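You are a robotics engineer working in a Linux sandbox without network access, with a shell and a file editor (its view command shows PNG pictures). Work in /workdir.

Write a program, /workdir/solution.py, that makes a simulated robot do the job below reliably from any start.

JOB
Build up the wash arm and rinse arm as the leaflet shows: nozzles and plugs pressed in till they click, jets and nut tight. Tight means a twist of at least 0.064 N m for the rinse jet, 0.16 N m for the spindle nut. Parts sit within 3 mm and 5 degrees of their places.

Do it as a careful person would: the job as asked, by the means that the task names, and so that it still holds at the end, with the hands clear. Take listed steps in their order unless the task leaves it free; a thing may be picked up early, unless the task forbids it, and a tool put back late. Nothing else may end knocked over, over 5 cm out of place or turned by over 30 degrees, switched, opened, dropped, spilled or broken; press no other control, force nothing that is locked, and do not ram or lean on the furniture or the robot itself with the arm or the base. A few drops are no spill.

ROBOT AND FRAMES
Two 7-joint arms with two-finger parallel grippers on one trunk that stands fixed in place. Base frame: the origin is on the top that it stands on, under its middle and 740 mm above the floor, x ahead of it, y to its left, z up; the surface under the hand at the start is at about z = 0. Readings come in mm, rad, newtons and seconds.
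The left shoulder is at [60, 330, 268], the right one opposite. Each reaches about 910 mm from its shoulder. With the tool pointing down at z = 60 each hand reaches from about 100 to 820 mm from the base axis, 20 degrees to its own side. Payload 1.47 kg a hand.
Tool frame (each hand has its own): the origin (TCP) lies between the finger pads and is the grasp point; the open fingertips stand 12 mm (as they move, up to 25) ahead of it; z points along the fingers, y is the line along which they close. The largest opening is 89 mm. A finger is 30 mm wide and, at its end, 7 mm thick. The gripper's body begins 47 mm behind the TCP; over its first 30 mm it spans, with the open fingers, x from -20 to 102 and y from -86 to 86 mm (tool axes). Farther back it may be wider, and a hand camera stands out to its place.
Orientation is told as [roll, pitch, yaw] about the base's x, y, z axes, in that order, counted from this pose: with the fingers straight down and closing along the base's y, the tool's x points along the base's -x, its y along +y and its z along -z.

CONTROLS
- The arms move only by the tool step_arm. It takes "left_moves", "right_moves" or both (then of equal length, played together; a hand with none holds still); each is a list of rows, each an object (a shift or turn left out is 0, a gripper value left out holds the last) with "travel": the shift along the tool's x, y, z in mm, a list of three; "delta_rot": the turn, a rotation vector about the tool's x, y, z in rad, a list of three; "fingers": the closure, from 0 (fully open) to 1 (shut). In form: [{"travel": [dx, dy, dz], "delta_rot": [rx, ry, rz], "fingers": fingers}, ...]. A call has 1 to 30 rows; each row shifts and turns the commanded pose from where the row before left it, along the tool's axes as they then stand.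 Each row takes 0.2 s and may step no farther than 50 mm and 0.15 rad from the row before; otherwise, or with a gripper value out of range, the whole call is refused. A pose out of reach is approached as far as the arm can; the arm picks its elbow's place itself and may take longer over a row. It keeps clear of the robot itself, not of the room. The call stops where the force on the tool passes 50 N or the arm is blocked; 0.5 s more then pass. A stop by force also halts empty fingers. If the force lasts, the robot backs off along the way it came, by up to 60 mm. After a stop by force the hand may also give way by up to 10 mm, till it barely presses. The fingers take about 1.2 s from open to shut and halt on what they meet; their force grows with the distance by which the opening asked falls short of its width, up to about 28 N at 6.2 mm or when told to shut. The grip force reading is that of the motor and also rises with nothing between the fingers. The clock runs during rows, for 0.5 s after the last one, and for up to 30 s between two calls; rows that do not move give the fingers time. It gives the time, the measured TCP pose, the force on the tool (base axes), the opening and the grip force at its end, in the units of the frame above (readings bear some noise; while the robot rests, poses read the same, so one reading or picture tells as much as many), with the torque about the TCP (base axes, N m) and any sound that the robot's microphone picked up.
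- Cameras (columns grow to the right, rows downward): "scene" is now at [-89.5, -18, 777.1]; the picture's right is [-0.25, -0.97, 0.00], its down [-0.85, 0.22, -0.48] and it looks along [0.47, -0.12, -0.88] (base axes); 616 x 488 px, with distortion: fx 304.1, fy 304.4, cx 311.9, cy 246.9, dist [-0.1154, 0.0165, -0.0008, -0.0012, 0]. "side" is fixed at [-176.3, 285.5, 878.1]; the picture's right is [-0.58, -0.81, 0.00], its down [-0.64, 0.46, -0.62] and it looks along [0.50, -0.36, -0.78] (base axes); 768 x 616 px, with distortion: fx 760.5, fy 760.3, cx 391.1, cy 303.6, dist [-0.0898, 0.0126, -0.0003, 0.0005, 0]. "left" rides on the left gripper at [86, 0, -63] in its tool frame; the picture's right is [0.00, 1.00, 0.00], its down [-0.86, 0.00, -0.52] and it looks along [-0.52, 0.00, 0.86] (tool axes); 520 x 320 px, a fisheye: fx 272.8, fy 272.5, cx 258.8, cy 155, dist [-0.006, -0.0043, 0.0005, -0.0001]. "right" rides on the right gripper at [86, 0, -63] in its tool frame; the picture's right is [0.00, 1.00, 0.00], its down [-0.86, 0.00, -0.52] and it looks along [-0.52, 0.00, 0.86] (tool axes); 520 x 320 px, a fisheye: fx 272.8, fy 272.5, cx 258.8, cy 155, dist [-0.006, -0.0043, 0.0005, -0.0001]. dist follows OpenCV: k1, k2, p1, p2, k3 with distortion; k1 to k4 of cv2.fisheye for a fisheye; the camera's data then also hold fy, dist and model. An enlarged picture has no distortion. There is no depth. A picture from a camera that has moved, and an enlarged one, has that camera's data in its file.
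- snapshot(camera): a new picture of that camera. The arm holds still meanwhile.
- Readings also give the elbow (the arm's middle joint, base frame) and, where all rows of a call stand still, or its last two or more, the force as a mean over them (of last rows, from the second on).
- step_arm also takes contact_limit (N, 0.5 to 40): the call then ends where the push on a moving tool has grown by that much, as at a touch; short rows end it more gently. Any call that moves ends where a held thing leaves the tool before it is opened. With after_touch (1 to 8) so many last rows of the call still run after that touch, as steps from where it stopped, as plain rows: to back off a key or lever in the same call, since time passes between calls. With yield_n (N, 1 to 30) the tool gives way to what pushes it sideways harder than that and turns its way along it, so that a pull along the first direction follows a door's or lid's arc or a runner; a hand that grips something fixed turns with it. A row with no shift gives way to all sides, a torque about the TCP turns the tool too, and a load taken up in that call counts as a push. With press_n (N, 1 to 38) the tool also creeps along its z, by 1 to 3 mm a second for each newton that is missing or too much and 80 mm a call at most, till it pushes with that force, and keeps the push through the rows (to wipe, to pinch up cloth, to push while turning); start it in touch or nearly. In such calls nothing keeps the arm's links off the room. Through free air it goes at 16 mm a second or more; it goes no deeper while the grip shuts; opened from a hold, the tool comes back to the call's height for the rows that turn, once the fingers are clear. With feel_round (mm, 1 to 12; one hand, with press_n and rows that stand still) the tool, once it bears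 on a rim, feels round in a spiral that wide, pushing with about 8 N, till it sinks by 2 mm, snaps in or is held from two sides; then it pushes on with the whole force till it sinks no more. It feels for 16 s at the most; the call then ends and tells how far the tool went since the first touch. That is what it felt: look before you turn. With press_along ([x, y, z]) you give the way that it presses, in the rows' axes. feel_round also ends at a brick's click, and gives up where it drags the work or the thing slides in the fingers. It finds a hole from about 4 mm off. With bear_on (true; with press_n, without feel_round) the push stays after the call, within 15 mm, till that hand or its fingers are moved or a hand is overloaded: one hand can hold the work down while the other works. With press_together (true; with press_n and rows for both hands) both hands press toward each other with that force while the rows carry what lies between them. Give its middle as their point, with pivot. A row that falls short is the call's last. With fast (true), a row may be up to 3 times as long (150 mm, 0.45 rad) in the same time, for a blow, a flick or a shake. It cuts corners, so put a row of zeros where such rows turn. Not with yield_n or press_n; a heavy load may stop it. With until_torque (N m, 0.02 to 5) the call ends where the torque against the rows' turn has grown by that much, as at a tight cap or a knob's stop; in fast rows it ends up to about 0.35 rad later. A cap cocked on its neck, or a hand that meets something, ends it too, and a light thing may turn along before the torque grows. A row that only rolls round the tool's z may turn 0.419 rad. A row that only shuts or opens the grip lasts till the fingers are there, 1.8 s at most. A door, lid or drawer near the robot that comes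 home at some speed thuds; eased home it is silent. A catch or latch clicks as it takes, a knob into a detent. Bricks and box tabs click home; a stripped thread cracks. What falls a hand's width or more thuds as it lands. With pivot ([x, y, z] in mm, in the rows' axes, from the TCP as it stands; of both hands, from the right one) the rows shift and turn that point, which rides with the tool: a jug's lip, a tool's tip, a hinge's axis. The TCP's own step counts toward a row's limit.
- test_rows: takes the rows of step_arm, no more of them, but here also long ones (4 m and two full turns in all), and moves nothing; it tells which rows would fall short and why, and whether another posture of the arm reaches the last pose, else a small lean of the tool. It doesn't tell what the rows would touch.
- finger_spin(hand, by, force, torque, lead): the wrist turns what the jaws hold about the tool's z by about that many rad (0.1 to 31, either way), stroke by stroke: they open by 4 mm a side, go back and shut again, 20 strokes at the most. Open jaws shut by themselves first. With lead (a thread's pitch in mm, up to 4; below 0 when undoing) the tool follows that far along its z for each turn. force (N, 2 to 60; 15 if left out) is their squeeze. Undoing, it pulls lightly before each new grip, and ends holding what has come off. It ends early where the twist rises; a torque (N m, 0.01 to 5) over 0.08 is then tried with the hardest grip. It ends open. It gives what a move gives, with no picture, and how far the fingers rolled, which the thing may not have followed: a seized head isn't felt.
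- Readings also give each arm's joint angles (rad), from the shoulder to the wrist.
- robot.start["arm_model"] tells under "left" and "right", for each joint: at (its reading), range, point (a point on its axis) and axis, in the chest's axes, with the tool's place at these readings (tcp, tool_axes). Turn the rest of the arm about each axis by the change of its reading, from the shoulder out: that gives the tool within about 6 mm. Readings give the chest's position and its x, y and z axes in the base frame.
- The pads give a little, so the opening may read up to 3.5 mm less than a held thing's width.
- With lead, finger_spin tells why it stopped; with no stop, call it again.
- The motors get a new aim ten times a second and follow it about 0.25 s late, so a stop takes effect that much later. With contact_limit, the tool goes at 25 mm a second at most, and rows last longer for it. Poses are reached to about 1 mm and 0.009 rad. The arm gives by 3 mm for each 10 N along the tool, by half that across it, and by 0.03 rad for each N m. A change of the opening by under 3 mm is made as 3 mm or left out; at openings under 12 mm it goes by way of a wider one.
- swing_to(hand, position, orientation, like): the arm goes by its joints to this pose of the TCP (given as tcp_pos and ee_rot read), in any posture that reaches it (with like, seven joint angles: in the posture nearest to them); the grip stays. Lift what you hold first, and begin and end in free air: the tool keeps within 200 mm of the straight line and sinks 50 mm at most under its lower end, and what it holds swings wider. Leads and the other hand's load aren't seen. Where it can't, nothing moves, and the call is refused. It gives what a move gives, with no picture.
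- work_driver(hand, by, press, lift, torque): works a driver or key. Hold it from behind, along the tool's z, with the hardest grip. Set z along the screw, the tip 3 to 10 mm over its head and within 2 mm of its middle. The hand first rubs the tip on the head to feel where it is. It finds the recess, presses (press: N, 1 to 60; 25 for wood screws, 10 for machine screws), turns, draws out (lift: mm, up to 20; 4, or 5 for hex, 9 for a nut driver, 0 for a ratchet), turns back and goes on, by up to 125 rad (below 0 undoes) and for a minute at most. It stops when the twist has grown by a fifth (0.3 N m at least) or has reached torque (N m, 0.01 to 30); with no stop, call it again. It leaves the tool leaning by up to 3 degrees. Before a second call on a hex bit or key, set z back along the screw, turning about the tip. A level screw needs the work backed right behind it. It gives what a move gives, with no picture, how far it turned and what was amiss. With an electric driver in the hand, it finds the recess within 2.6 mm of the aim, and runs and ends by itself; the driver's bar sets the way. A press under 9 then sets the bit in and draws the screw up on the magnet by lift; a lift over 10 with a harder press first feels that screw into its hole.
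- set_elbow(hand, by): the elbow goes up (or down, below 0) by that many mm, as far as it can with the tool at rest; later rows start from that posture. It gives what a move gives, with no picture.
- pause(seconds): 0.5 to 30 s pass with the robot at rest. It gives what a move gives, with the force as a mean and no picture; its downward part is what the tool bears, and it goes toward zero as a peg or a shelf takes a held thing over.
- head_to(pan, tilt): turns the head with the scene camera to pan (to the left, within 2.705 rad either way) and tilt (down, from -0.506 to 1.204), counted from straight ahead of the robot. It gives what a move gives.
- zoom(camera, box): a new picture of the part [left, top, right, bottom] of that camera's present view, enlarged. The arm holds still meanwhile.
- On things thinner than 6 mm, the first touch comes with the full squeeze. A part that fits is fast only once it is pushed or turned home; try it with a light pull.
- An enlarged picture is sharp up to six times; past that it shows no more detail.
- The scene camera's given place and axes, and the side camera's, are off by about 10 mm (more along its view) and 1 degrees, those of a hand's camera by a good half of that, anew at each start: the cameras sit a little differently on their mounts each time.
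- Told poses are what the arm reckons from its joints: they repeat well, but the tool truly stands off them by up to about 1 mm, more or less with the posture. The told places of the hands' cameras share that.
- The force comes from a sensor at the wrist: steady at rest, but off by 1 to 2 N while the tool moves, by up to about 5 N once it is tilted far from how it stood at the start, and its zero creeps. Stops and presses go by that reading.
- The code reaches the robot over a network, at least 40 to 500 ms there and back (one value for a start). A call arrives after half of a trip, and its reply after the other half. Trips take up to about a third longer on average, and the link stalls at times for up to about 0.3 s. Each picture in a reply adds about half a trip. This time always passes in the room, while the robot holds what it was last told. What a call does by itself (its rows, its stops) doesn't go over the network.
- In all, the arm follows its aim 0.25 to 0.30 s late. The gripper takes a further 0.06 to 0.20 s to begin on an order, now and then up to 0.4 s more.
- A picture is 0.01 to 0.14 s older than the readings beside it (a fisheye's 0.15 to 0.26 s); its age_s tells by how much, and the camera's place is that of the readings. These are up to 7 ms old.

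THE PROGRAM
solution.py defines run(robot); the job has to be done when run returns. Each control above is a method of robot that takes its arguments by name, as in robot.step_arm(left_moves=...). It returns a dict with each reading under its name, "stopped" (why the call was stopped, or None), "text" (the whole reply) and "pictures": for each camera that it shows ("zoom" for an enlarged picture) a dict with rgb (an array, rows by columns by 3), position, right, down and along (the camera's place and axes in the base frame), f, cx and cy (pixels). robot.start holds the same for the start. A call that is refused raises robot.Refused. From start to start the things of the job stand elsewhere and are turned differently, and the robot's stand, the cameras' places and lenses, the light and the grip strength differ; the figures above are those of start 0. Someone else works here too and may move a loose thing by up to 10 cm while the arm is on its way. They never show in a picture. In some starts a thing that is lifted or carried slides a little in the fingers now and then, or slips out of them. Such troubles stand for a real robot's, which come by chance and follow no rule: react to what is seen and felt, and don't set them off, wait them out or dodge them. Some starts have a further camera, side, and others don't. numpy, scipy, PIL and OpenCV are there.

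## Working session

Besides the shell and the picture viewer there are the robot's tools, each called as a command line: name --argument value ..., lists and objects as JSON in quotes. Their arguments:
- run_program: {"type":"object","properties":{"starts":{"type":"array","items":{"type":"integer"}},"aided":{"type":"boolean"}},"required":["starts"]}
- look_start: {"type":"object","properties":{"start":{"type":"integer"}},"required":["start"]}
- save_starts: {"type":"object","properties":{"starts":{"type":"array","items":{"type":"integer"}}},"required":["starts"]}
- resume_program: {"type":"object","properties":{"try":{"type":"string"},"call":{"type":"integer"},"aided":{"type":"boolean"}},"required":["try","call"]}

Start 0 reads:
time_s: 0.0
left_tcp_pos: [380.5, 92.4, 340.6]
left_ee_rot: [0.0, 0.0, -0.002]
left_contact_force: [0.0, -0.1, 0.0]
left_torque: [0.01, 0.0, 0.0]
left_gripper_width: 88.7
left_gripper_force: 0.1
left_joint angles: [0.848, -0.274, -0.178, 1.997, -0.049, 1.415, -2.461]
left_elbow: [46.9, 358.0, 564.0]
right_tcp_pos: [395.3, -240.4, 291.7]
right_ee_rot: [0.0, -0.002, 0.0]
right_contact_force: [-0.1, -0.2, -0.1]
right_torque: [0.02, -0.02, 0.0]
right_gripper_width: 88.7
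right_gripper_force: 0.1
right_joint angles: [1.318, -0.712, -0.789, 2.26, -0.487, 1.442, -2.409]
right_elbow: [55.2, -497.0, 513.8]
chest position: [-0.0, 0.1, 267.9]
chest axes: [[1.0, 0.0004, 0.0], [-0.0004, 1.0, 0.0], [0.0, 0.0, 1.0]]
head pan, tilt: [-0.25, 1.066]
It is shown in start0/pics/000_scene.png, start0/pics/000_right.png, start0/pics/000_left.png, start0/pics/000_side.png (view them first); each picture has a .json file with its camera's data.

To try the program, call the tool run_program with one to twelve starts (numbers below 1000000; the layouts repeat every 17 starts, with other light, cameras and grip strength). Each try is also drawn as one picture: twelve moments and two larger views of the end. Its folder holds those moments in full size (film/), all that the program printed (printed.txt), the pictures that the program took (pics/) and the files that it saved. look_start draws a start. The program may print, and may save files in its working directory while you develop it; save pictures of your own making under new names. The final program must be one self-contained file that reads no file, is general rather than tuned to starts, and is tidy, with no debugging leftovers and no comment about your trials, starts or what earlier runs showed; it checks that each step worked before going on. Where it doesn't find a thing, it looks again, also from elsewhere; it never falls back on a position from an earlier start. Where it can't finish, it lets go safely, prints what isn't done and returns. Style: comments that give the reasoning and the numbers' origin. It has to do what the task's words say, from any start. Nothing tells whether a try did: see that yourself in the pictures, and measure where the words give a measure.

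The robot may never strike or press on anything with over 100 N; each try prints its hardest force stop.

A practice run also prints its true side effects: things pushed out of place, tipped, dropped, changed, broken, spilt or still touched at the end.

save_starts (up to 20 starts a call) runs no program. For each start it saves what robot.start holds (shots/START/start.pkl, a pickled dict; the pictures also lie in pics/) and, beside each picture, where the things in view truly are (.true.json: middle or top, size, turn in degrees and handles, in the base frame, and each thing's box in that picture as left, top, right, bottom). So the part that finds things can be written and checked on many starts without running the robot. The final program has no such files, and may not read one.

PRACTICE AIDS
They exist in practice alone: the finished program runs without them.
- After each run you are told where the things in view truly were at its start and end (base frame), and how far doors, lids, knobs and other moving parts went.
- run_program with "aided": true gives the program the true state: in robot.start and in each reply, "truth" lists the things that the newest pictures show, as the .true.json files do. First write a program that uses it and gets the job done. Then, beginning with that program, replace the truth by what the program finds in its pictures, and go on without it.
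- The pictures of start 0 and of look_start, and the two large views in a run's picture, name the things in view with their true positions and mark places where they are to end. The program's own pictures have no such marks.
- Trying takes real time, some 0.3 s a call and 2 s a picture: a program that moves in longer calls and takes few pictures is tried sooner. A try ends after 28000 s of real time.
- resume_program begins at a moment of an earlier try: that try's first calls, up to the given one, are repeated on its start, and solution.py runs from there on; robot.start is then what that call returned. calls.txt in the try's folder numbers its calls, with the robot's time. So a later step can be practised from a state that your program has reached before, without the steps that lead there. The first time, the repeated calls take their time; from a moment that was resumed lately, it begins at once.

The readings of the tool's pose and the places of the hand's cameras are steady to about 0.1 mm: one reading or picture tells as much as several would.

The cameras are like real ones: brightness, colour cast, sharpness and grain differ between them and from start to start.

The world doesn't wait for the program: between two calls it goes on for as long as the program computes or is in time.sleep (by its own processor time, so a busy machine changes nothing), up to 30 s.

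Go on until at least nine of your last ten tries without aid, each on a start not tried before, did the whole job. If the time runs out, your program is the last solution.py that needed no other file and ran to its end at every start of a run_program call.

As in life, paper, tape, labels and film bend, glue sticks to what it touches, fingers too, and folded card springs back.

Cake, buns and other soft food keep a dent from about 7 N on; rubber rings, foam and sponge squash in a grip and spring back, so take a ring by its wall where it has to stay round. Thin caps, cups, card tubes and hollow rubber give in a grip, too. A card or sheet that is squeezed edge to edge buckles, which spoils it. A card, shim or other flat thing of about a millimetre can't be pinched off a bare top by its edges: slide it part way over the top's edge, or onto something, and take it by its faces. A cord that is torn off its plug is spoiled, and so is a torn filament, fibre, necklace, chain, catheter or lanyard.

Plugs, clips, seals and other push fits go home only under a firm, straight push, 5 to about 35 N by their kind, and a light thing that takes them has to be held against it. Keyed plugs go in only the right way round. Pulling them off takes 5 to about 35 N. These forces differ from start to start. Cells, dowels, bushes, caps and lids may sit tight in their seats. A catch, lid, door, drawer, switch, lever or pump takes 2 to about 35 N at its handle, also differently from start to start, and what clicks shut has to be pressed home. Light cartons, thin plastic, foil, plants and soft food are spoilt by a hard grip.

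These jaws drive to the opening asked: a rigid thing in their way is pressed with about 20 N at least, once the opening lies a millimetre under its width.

```bash
cd /workdir; ls -laR . | head -50; cat start0/pics/*.json; nproc; free -g; python3 -c "import cv2, numpy, scipy; print(cv2.__version__, numpy.__version__, scipy.__version__)"; pip list 2>/dev/null
```

```text
.:
total 16
drwxr-xr-x  4 agent agent 4096 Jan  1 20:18 .
drwxr-xr-x 22 root  root  4096 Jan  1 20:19 ..
drwxr-xr-x  2 agent agent 4096 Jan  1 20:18 pics
drwxr-xr-x  3 agent agent 4096 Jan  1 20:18 start0

./pics:
total 8
drwxr-xr-x 2 agent agent 4096 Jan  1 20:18 .
drwxr-xr-x 4 agent agent 4096 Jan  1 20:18 ..

./start0:
total 12
drwxr-xr-x 3 agent agent 4096 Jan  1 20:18 .
drwxr-xr-x 4 agent agent 4096 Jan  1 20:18 ..
drwxr-xr-x 2 agent agent 4096 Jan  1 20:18 pics

./start0/pics:
total 1600
drwxr-xr-x 2 agent agent   4096 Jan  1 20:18 .
drwxr-xr-x 3 agent agent   4096 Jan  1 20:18 ..
-rw-r--r-- 1 agent agent    267 Jan  1  1970 000_left.json
-rw-r--r-- 1 agent agent 230854 Jan  1  1970 000_left.png
-rw-r--r-- 1 agent agent    270 Jan  1  1970 000_right.json
-rw-r--r-- 1 agent agent 218363 Jan  1  1970 000_right.png
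-rw-r--r-- 1 agent agent    274 Jan  1  1970 000_scene.json
-rw-r--r-- 1 agent agent 443620 Jan  1  1970 000_scene.png
-rw-r--r-- 1 agent agent    272 Jan  1  1970 000_side.json
-rw-r--r-- 1 agent agent 711140 Jan  1  1970 000_side.png
{"position": [293.0, 92.9, 403.9], "right": [0.0032, 1.0, -0.0003], "down": [0.856, -0.0026, 0.5169], "along": [0.5169, -0.002, -0.856], "f": 272.8, "cx": 258.8, "cy": 155.0, "fy": 272.5, "dist": [-0.006, -0.0043, 0.0005, -0.0001], "model": "fisheye", "age_s": 0.191}{"position": [309.3, -240.0, 354.3], "right": [0.002, 1.0, 0.0002], "down": [0.8552, -0.0019, 0.5182], "along": [0.5182, -0.0009, -0.8552], "f": 272.8, "cx": 258.8, "cy": 155.0, "fy": 272.5, "dist": [-0.006, -0.0043, 0.0005, -0.0001], "model": "fisheye", "age_s": 0.256}{"position": [-89.5, -18.0, 777.1], "right": [-0.2469, -0.969, 0.0], "down": [-0.8481, 0.216, -0.4838], "along": [0.4689, -0.1194, -0.8752], "f": 304.1, "cx": 311.9, "cy": 246.9, "fy": 304.4, "dist": [-0.1154, 0.0165, -0.0008, -0.0012, 0], "model": "radial", "age_s": 0.086}{"position": [-176.3, 285.5, 878.1], "right": [-0.581, -0.8139, 0.0], "down": [-0.6386, 0.4559, -0.62], "along": [0.5046, -0.3602, -0.7846], "f": 760.5, "cx": 391.1, "cy": 303.6, "fy": 760.3, "dist": [-0.0898, 0.0126, -0.0003, 0.0005, 0], "model": "radial", "age_s": 0.07}2
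               total        used        free      shared  buff/cache   available
Mem:               3           0           3           0           0           3
Swap:              0           0           0
4.12.0 2.3.5 1.16.1
```

View /workdir/start0/pics/000_scene.png

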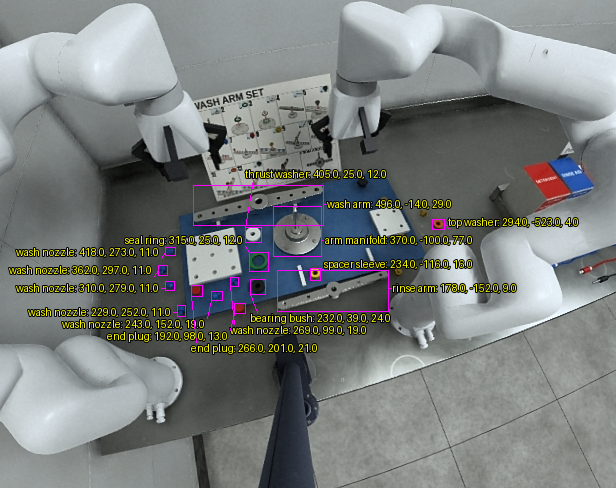

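View /workdir/start0/pics/000_side.png

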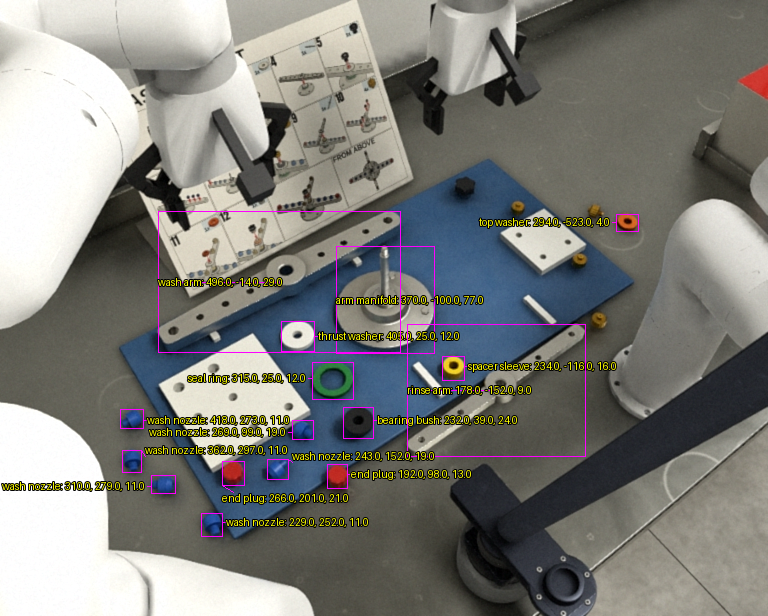

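View /workdir/start0/pics/000_left.png

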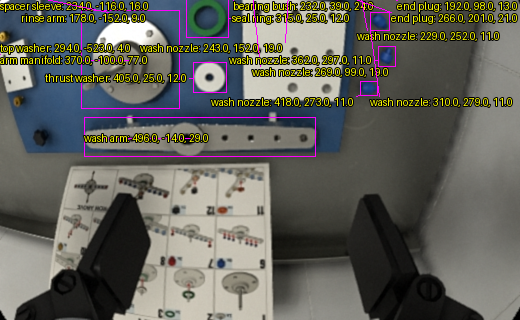

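View /workdir/start0/pics/000_right.png

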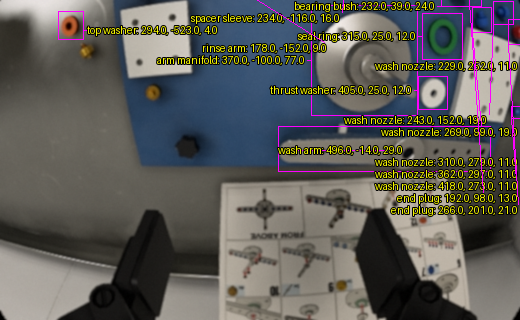

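save_starts --starts '[0,1,2,3,4,5,6,7,8,9,10,11,12,13,14,15,16]'

```text
shots/0: start.pkl, pics/000_scene.true.json, pics/000_right.true.json, pics/000_left.true.json, pics/000_side.true.json
shots/1: start.pkl, pics/000_scene.true.json, pics/000_right.true.json, pics/000_left.true.json, pics/000_side.true.json
shots/2: start.pkl, pics/000_scene.true.json, pics/000_right.true.json, pics/000_left.true.json, pics/000_side.true.json
shots/3: start.pkl, pics/000_scene.true.json, pics/000_right.true.json, pics/000_left.true.json, pics/000_side.true.json
shots/4: start.pkl, pics/000_scene.true.json, pics/000_right.true.json, pics/000_left.true.json, pics/000_side.true.json
shots/5: start.pkl, pics/000_scene.true.json, pics/000_right.true.json, pics/000_left.true.json, pics/000_side.true.json
shots/6: start.pkl, pics/000_scene.true.json, pics/000_right.true.json, pics/000_left.true.json, pics/000_side.true.json
shots/7: start.pkl, pics/000_scene.true.json, pics/000_right.true.json, pics/000_left.true.json, pics/000_side.true.json
shots/8: start.pkl, pics/000_scene.true.json, pics/000_right.true.json, pics/000_left.true.json, pics/000_side.true.json
shots/9: start.pkl, pics/000_scene.true.json, pics/000_right.true.json, pics/000_left.true.json, pics/000_side.true.json
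shots/10: start.pkl, pics/000_scene.true.json, pics/000_right.true.json, pics/000_left.true.json, pics/000_side.true.json
shots/11: start.pkl, pics/000_scene.true.json, pics/000_right.true.json, pics/000_left.true.json, pics/000_side.true.json
shots/12: start.pkl, pics/000_scene.true.json, pics/000_right.true.json, pics/000_left.true.json, pics/000_side.true.json
shots/13: start.pkl, pics/000_scene.true.json, pics/000_right.true.json, pics/000_left.true.json, pics/000_side.true.json
shots/14: start.pkl, pics/000_scene.true.json, pics/000_right.true.json, pics/000_left.true.json, pics/000_side.true.json
shots/15: start.pkl, pics/000_scene.true.json, pics/000_right.true.json, pics/000_left.true.json, pics/000_side.true.json
shots/16: start.pkl, pics/000_scene.true.json, pics/000_right.true.json, pics/000_left.true.json, pics/000_side.true.json
```

```bash
cd /workdir; ls -R shots | head -40; cat shots/0/pics/*scene*.true.json
```

```text
shots:
0
1
10
11
12
13
14
15
16
2
3
4
5
6
7
8
9

shots/0:
pics
start.pkl

shots/0/pics:
000_left.json
000_left.png
000_left.true.json
000_right.json
000_right.png
000_right.true.json
000_scene.json
000_scene.png
000_scene.true.json
000_side.json
000_side.png
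000_side.true.json

shots/1:
pics
start.pkl
{"time_s": 0.0, "things": [{"name": "arm manifold", "centre": [370.0, -100.0, 77.0], "size": [140.0, 140.0, 138.0], "yaw": -90.0, "tilt": 0, "foot_top_z": [8.0, 146.0], "box": [273, 206, 321, 256]}, {"name": "seal ring", "centre": [315.0, 25.0, 12.0], "size": [54.0, 51.0, 8.0], "yaw": 90.0, "tilt": 0, "foot_top_z": [8.0, 17.0], "box": [249, 252, 268, 271]}, {"name": "thrust washer", "centre": [405.0, 25.0, 12.0], "size": [46.0, 44.0, 8.0], "yaw": 90.0, "tilt": 0, "foot_top_z": [8.0, 16.0], "box": [245, 227, 261, 242]}, {"name": "wash arm", "centre": [496.0, -14.0, 29.0], "size": [396.0, 58.0, 26.0], "yaw": -90.0, "tilt": 0, "foot_top_z": [16.0, 42.0], "box": [193, 185, 323, 225]}, {"name": "bearing bush", "centre": [232.0, 39.0, 24.0], "size": [38.0, 36.0, 31.0], "yaw": 179.0, "tilt": 0, "foot_top_z": [8.0, 39.0], "box": [250, 279, 265, 294]}, {"name": "spacer sleeve", "centre": [234.0, -116.0, 16.0], "size": [28.0, 27.0, 16.0], "yaw": -29.0, "tilt": 0, "foot_top_z": [8.0, 24.0], "box": [310, 268, 320, 280]}, {"name": "rinse arm", "centre": [178.0, -152.0, 9.0], "size": [306.0, 42.0, 18.0], "yaw": 92.0, "tilt": 0, "foot_top_z": [0.0, 18.0], "box": [277, 270, 388, 311]}, {"name": "top washer", "centre": [294.0, -523.0, 4.0], "size": [32.0, 30.0, 8.0], "yaw": -58.0, "tilt": 0, "foot_top_z": [0.0, 8.0], "box": [432, 219, 444, 229]}, {"name": "wash nozzle", "centre": [229.0, 252.0, 11.0], "size": [21.0, 21.0, 26.0], "yaw": 171.0, "tilt": 90, "foot_top_z": [0.0, 21.0], "box": [177, 305, 185, 316]}, {"name": "wash nozzle", "centre": [243.0, 152.0, 19.0], "size": [21.0, 21.0, 26.0], "yaw": 9.0, "tilt": 90, "foot_top_z": [8.0, 29.0], "box": [211, 291, 222, 300]}, {"name": "wash nozzle", "centre": [269.0, 99.0, 19.0], "size": [21.0, 21.0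, 26.0], "yaw": -69.0, "tilt": 90, "foot_top_z": [8.0, 29.0], "box": [230, 277, 238, 286]}, {"name": "wash nozzle", "centre": [310.0, 279.0, 11.0], "size": [21.0, 21.0, 26.0], "yaw": 55.0, "tilt": 90, "foot_top_z": [0.0, 21.0], "box": [165, 281, 174, 290]}, {"name": "wash nozzle", "centre": [362.0, 297.0, 11.0], "size": [21.0, 21.0, 26.0], "yaw": 164.0, "tilt": 90, "foot_top_z": [0.0, 21.0], "box": [158, 265, 167, 275]}, {"name": "wash nozzle", "centre": [418.0, 273.0, 11.0], "size": [21.0, 21.0, 26.0], "yaw": 90.0, "tilt": 90, "foot_top_z": [0.0, 21.0], "box": [165, 247, 175, 255]}, {"name": "end plug", "centre": [192.0, 98.0, 13.0], "size": [25.0, 25.0, 26.0], "yaw": -68.0, "tilt": 0, "foot_top_z": [0.0, 26.0], "box": [234, 303, 245, 313]}, {"name": "end plug", "centre": [266.0, 201.0, 21.0], "size": [25.0, 25.0, 26.0], "yaw": -86.0, "tilt": 0, "foot_top_z": [8.0, 34.0], "box": [191, 285, 202, 296]}]}
```

```bash
cd /workdir; cat > /tmp/t.py <<'E'
import pickle,json,glob,numpy as np
s=pickle.load(open('shots/0/start.pkl','rb'))
for k,v in s.items():
    if k=='pictures':
        for c,p in v.items(): print(c,{a:(b if a!='rgb' else b.shape) for a,b in p.items()})
    else: print(k,v)
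for i in range(17):
    th={}
    for f in glob.glob(f'shots/{i}/pics/*.true.json'):
        for t in json.load(open(f))['things']:
            th[(t['name'],tuple(t['centre']))]=t
    print('---',i,[f.split('_')[-1] for f in glob.glob(f'shots/{i}/pics/*.true.json')])
    if i<4:
      for k in sorted(th):
        t=th[k];print(t['name'],t['centre'],t['size'],t['yaw'],t['tilt'],t['foot_top_z'],{a:b for a,b in t.items() if a not in('name','centre','size','yaw','tilt','foot_top_z','box')})
E
python3 /tmp/t.py
```

```text
stopped None
text time_s: 0.0
left_tcp_pos: [380.5, 92.4, 340.6]
left_ee_rot: [0.0, 0.0, -0.002]
left_contact_force: [0.0, -0.1, 0.0]
left_torque: [0.01, 0.0, 0.0]
left_gripper_width: 88.7
left_gripper_force: 0.1
left_joint angles: [0.848, -0.274, -0.178, 1.997, -0.049, 1.415, -2.461]
left_elbow: [46.9, 358.0, 564.0]
right_tcp_pos: [395.3, -240.4, 291.7]
right_ee_rot: [0.0, -0.002, 0.0]
right_contact_force: [-0.1, -0.2, -0.1]
right_torque: [0.02, -0.02, 0.0]
right_gripper_width: 88.7
right_gripper_force: 0.1
right_joint angles: [1.318, -0.712, -0.789, 2.26, -0.487, 1.442, -2.409]
right_elbow: [55.2, -497.0, 513.8]
chest position: [-0.0, 0.1, 267.9]
chest axes: [[1.0, 0.0004, 0.0], [-0.0004, 1.0, 0.0], [0.0, 0.0, 1.0]]
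head pan, tilt: [-0.25, 1.066]
time_s 0.0
left_tcp_pos [380.5, 92.4, 340.6]
left_ee_rot [0.0, 0.0, -0.002]
left_contact_force [0.0, -0.1, 0.0]
left_torque [0.01, 0.0, 0.0]
left_gripper_width 88.7
left_gripper_force 0.1
left_joint angles [0.848, -0.274, -0.178, 1.997, -0.049, 1.415, -2.461]
left_elbow [46.9, 358.0, 564.0]
right_tcp_pos [395.3, -240.4, 291.7]
right_ee_rot [0.0, -0.002, 0.0]
right_contact_force [-0.1, -0.2, -0.1]
right_torque [0.02, -0.02, 0.0]
right_gripper_width 88.7
right_gripper_force 0.1
right_joint angles [1.318, -0.712, -0.789, 2.26, -0.487, 1.442, -2.409]
right_elbow [55.2, -497.0, 513.8]
chest position [-0.0, 0.1, 267.9]
chest axes [[1.0, 0.0004, 0.0], [-0.0004, 1.0, 0.0], [0.0, 0.0, 1.0]]
head pan, tilt [-0.25, 1.066]
scene {'position': array([-89.5, -18. , 777.1]), 'right': array([-0.2469, -0.969 ,  0.    ]), 'down': array([-0.8481,  0.216 , -0.4838]), 'along': array([ 0.4689, -0.1194, -0.8752]), 'f': 304.1, 'cx': 311.9, 'cy': 246.9, 'fy': 304.4, 'dist': array([-0.1154,  0.0165, -0.0008, -0.0012,  0.    ]), 'model': 'radial', 'age_s': 0.086, 'rgb': (488, 616, 3)}
right {'position': array([ 309.3, -240. ,  354.3]), 'right': array([2.e-03, 1.e+00, 2.e-04]), 'down': array([ 0.8552, -0.0019,  0.5182]), 'along': array([ 0.5182, -0.0009, -0.8552]), 'f': 272.8, 'cx': 258.8, 'cy': 155.0, 'fy': 272.5, 'dist': array([-0.006 , -0.0043,  0.0005, -0.0001]), 'model': 'fisheye', 'age_s': 0.256, 'rgb': (320, 520, 3)}
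left {'position': array([293. ,  92.9, 403.9]), 'right': array([ 3.2e-03,  1.0e+00, -3.0e-04]), 'down': array([ 0.856 , -0.0026,  0.5169]), 'along': array([ 0.5169, -0.002 , -0.856 ]), 'f': 272.8, 'cx': 258.8, 'cy': 155.0, 'fy': 272.5, 'dist': array([-0.006 , -0.0043,  0.0005, -0.0001]), 'model': 'fisheye', 'age_s': 0.191, 'rgb': (320, 520, 3)}
side {'position': array([-176.3,  285.5,  878.1]), 'right': array([-0.581 , -0.8139,  0.    ]), 'down': array([-0.6386,  0.4559, -0.62  ]), 'along': array([ 0.5046, -0.3602, -0.7846]), 'f': 760.5, 'cx': 391.1, 'cy': 303.6, 'fy': 760.3, 'dist': array([-0.0898,  0.0126, -0.0003,  0.0005,  0.    ]), 'model': 'radial', 'age_s': 0.07, 'rgb': (616, 768, 3)}
arm_model {'left': {'at': [0.84788, -0.27454, -0.17872, 1.99735, -0.04869, 1.41476, -2.46022], 'range': [[-3.05433, 3.05433], [-2.02458, 2.05949], [-3.05433, 3.05433], [-0.05236, 3.15905], [-3.05433, 3.05433], [-1.65806, 3.10669], [-3.05433, 3.05433]], 'point': [[60.0, 330.0, 0.0], [60.0, 330.0, 0.0], [7.5, 389.6, 282.1], [47.4, 358.4, 296.1], [321.5, 140.2, 319.3], [321.5, 140.2, 319.3], [380.4, 92.2, 222.3]], 'axis': [[0.0, 0.0, -1.0], [0.7499, 0.6616, 0.0], [0.1793, -0.2033, -0.9626], [0.6247, 0.7794, -0.0482], [-0.7661, 0.6236, 0.1555], [0.6313, 0.7755, 0.0], [0.0001, 0.0, 1.0]], 'slides': [False, False, False, False, False, False, False], 'tcp': [380.4, 92.2, 72.5], 'tool_axes': [[-1.0, 0.0019, 0.0001], [0.0019, 1.0, 0.0], [-0.0001, 0.0, -1.0]]}, 'right': {'at': [1.31807, -0.7114, -0.78976, 2.26055, -0.48712, 1.44164, -2.40803], 'range': [[-3.05433, 3.05433], [-2.02458, 2.05949], [-3.05433, 3.05433], [-0.05236, 3.15905], [-3.05433, 3.05433], [-1.65806, 3.10669], [-3.05433, 3.05433]], 'point': [[60.0, -330.0, 0.0], [60.0, -330.0, 0.0], [12.2, -515.2, 222.0], [55.3, -497.5, 246.1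], [338.5, -291.3, 270.4], [338.5, -291.3, 270.4], [395.1, -240.4, 173.5]], 'axis': [[0.0, 0.0, 1.0], [-0.9682, 0.2501, 0.0], [-0.1633, -0.6322, 0.7574], [-0.5471, 0.6969, 0.4637], [0.7372, 0.6635, -0.1273], [-0.669, 0.7432, -0.0007], [0.0015, 0.0005, -1.0]], 'slides': [False, False, False, False, False, False, False], 'tcp': [395.3, -240.3, 23.8], 'tool_axes': [[-1.0, 0.0006, -0.0015], [0.0006, 1.0, 0.0005], [0.0015, 0.0005, -1.0]]}}
--- 0 ['side.true.json', 'scene.true.json', 'right.true.json', 'left.true.json']
arm manifold [370.0, -100.0, 77.0] [140.0, 140.0, 138.0] -90.0 0 [8.0, 146.0] {}
bearing bush [232.0, 39.0, 24.0] [38.0, 36.0, 31.0] 179.0 0 [8.0, 39.0] {}
end plug [192.0, 98.0, 13.0] [25.0, 25.0, 26.0] -68.0 0 [0.0, 26.0] {}
end plug [266.0, 201.0, 21.0] [25.0, 25.0, 26.0] -86.0 0 [8.0, 34.0] {}
rinse arm [178.0, -152.0, 9.0] [306.0, 42.0, 18.0] 92.0 0 [0.0, 18.0] {}
seal ring [315.0, 25.0, 12.0] [54.0, 51.0, 8.0] 90.0 0 [8.0, 17.0] {}
spacer sleeve [234.0, -116.0, 16.0] [28.0, 27.0, 16.0] -29.0 0 [8.0, 24.0] {}
thrust washer [405.0, 25.0, 12.0] [46.0, 44.0, 8.0] 90.0 0 [8.0, 16.0] {}
top washer [294.0, -523.0, 4.0] [32.0, 30.0, 8.0] -58.0 0 [0.0, 8.0] {}
wash arm [496.0, -14.0, 29.0] [396.0, 58.0, 26.0] -90.0 0 [16.0, 42.0] {}
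wash nozzle [229.0, 252.0, 11.0] [21.0, 21.0, 26.0] 171.0 90 [0.0, 21.0] {}
wash nozzle [243.0, 152.0, 19.0] [21.0, 21.0, 26.0] 9.0 90 [8.0, 29.0] {}
wash nozzle [269.0, 99.0, 19.0] [21.0, 21.0, 26.0] -69.0 90 [8.0, 29.0] {}
wash nozzle [310.0, 279.0, 11.0] [21.0, 21.0, 26.0] 55.0 90 [0.0, 21.0] {}
wash nozzle [362.0, 297.0, 11.0] [21.0, 21.0, 26.0] 164.0 90 [0.0, 21.0] {}
wash nozzle [418.0, 273.0, 11.0] [21.0, 21.0, 26.0] 90.0 90 [0.0, 21.0] {}
--- 1 ['side.true.json', 'scene.true.json', 'right.true.json', 'left.true.json']
arm manifold [320.0, 50.0, 77.0] [140.0, 140.0, 138.0] -90.0 0 [8.0, 146.0] {}
bearing bush [207.0, -57.0, 24.0] [38.0, 36.0, 31.0] -95.0 0 [8.0, 39.0] {}
end plug [222.0, 426.0, 13.0] [25.0, 25.0, 26.0] -128.0 0 [0.0, 26.0] {}
end plug [306.0, 405.0, 13.0] [25.0, 25.0, 26.0] 135.0 0 [0.0, 26.0] {}
rinse arm [132.0, 13.0, 14.0] [306.0, 42.0, 18.0] 83.0 10 [-2.0, 30.0] {}
seal ring [355.0, 189.0, 12.0] [54.0, 51.0, 8.0] 163.0 0 [8.0, 17.0] {}
spacer sleeve [340.0, -75.0, 16.0] [28.0, 27.0, 16.0] 90.0 0 [8.0, 24.0] {}
thrust washer [177.0, 189.0, 12.0] [46.0, 44.0, 8.0] 176.0 0 [8.0, 16.0] {}
top washer [369.0, -207.0, 12.0] [32.0, 30.0, 8.0] -127.0 0 [8.0, 16.0] {}
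wash arm [445.0, 150.0, 29.0] [396.0, 58.0, 26.0] -90.0 0 [16.0, 42.0] {}
wash nozzle [166.0, 375.0, 19.0] [21.0, 21.0, 26.0] 46.0 90 [8.0, 29.0] {}
wash nozzle [167.0, 302.0, 19.0] [21.0, 21.0, 26.0] -139.0 90 [8.0, 29.0] {}
wash nozzle [195.0, 243.0, 19.0] [21.0, 21.0, 26.0] -59.0 90 [8.0, 29.0] {}
wash nozzle [220.0, 339.0, 19.0] [21.0, 21.0, 26.0] -21.0 90 [8.0, 29.0] {}
wash nozzle [315.0, 298.0, 23.0] [21.0, 21.0, 26.0] 90.0 0 [10.0, 36.0] {}
wash nozzle [368.0, 420.0, 11.0] [21.0, 21.0, 26.0] 158.0 90 [0.0, 21.0] {}
--- 2 ['side.true.json', 'scene.true.json', 'right.true.json', 'left.true.json']
arm manifold [320.0, -50.0, 77.0] [140.0, 140.0, 138.0] -90.0 0 [8.0, 146.0] {}
bearing bush [265.0, -175.0, 24.0] [38.0, 36.0, 31.0] 90.0 0 [8.0, 39.0] {}
end plug [214.0, 270.0, 21.0] [25.0, 25.0, 26.0] 55.0 0 [8.0, 34.0] {}
end plug [372.0, 318.0, 13.0] [25.0, 25.0, 26.0] 57.0 0 [0.0, 26.0] {}
rinse arm [190.0, -130.0, 25.0] [306.0, 42.0, 18.0] -90.0 0 [16.0, 34.0] {}
seal ring [278.0, 71.0, 12.0] [54.0, 51.0, 8.0] -80.0 0 [8.0, 17.0] {}
spacer sleeve [207.0, 82.0, 16.0] [28.0, 27.0, 16.0] -113.0 0 [8.0, 24.0] {}
thrust washer [355.0, 75.0, 12.0] [46.0, 44.0, 8.0] 90.0 0 [8.0, 16.0] {}
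top washer [396.0, -314.0, 12.0] [32.0, 30.0, 8.0] -26.0 0 [8.0, 16.0] {}
wash arm [445.0, 50.0, 29.0] [396.0, 58.0, 26.0] -90.0 0 [16.0, 42.0] {}
wash nozzle [118.0, 175.0, 10.0] [21.0, 21.0, 26.0] -138.0 90 [-5.0, 25.0] {}
wash nozzle [155.0, 121.0, 19.0] [21.0, 21.0, 26.0] 90.0 90 [8.0, 29.0] {}
wash nozzle [191.0, 173.0, 19.0] [21.0, 21.0, 26.0] -10.0 90 [8.0, 29.0] {}
wash nozzle [210.0, 322.0, 11.0] [21.0, 21.0, 26.0] -18.0 90 [0.0, 21.0] {}
wash nozzle [272.0, 288.0, 19.0] [21.0, 21.0, 26.0] 75.0 90 [8.0, 29.0] {}
wash nozzle [310.0, 301.0, 11.0] [21.0, 21.0, 26.0] -4.0 90 [0.0, 21.0] {}
--- 3 ['side.true.json', 'scene.true.json', 'right.true.json', 'left.true.json']
arm manifold [370.0, 0.0, 77.0] [140.0, 140.0, 138.0] -90.0 0 [8.0, 146.0] {}
bearing bush [139.0, -90.0, 16.0] [38.0, 36.0, 31.0] 26.0 180 [0.0, 31.0] {}
end plug [359.0, 387.0, 13.0] [25.0, 25.0, 26.0] -82.0 0 [0.0, 26.0] {}
end plug [420.0, 248.0, 23.0] [25.0, 25.0, 26.0] 90.0 0 [10.0, 36.0] {}
rinse arm [183.0, 115.0, 15.0] [306.0, 42.0, 18.0] -112.0 6 [-1.0, 32.0] {}
seal ring [315.0, 125.0, 12.0] [54.0, 51.0, 8.0] 90.0 0 [8.0, 17.0] {}
spacer sleeve [389.0, -100.0, 16.0] [28.0, 27.0, 16.0] -75.0 0 [8.0, 24.0] {}
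thrust washer [405.0, 125.0, 12.0] [46.0, 44.0, 8.0] 90.0 0 [8.0, 16.0] {}
top washer [379.0, -391.0, 4.0] [32.0, 30.0, 8.0] 56.0 0 [0.0, 8.0] {}
wash arm [505.0, 92.0, 29.0] [396.0, 58.0, 26.0] 88.0 0 [16.0, 42.0] {}
wash nozzle [280.0, 396.0, 11.0] [21.0, 21.0, 26.0] -170.0 90 [0.0, 21.0] {}
wash nozzle [294.0, 349.0, 12.0] [21.0, 21.0, 26.0] 51.0 99 [-4.0, 28.0] {}
wash nozzle [310.0, 300.0, 23.0] [21.0, 21.0, 26.0] 90.0 0 [10.0, 36.0] {}
wash nozzle [347.0, 336.0, 19.0] [21.0, 21.0, 26.0] 19.0 90 [8.0, 29.0] {}
wash nozzle [365.0, 197.0, 23.0] [21.0, 21.0, 26.0] -2.0 0 [10.0, 36.0] {}
wash nozzle [422.0, 355.0, 11.0] [21.0, 21.0, 26.0] -55.0 90 [0.0, 21.0] {}
--- 4 ['side.true.json', 'scene.true.json', 'right.true.json', 'left.true.json']
--- 5 ['side.true.json', 'scene.true.json', 'right.true.json', 'left.true.json']
--- 6 ['side.true.json', 'scene.true.json', 'right.true.json', 'left.true.json']
--- 7 ['side.true.json', 'scene.true.json', 'right.true.json', 'left.true.json']
--- 8 ['side.true.json', 'scene.true.json', 'right.true.json', 'left.true.json']
--- 9 ['side.true.json', 'scene.true.json', 'right.true.json', 'left.true.json']
--- 10 ['side.true.json', 'scene.true.json', 'right.true.json', 'left.true.json']
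--- 11 ['side.true.json', 'scene.true.json', 'right.true.json', 'left.true.json']
--- 12 ['side.true.json', 'scene.true.json', 'right.true.json', 'left.true.json']
--- 13 ['side.true.json', 'scene.true.json', 'right.true.json', 'left.true.json']
--- 14 ['side.true.json', 'scene.true.json', 'right.true.json', 'left.true.json']
--- 15 ['side.true.json', 'scene.true.json', 'right.true.json', 'left.true.json']
--- 16 ['side.true.json', 'scene.true.json', 'right.true.json', 'left.true.json']
```

```bash
cd /workdir; cat > /tmp/m.py <<'E'
import cv2,numpy as np
ims=[cv2.imread(f'shots/{i}/pics/000_scene.png') for i in range(17)]
for k in range(3):
    sub=[cv2.resize(im[40:400,60:560],None,fx=1.3,fy=1.3) for im in ims[k*6:k*6+6]]
    while len(sub)<6: sub.append(np.zeros_like(sub[0]))
    cv2.imwrite(f'/tmp/mos{k}.png',np.vstack([np.hstack(sub[:3]),np.hstack(sub[3:])]))
E
python3 /tmp/m.py
```

```text
(no output)
```

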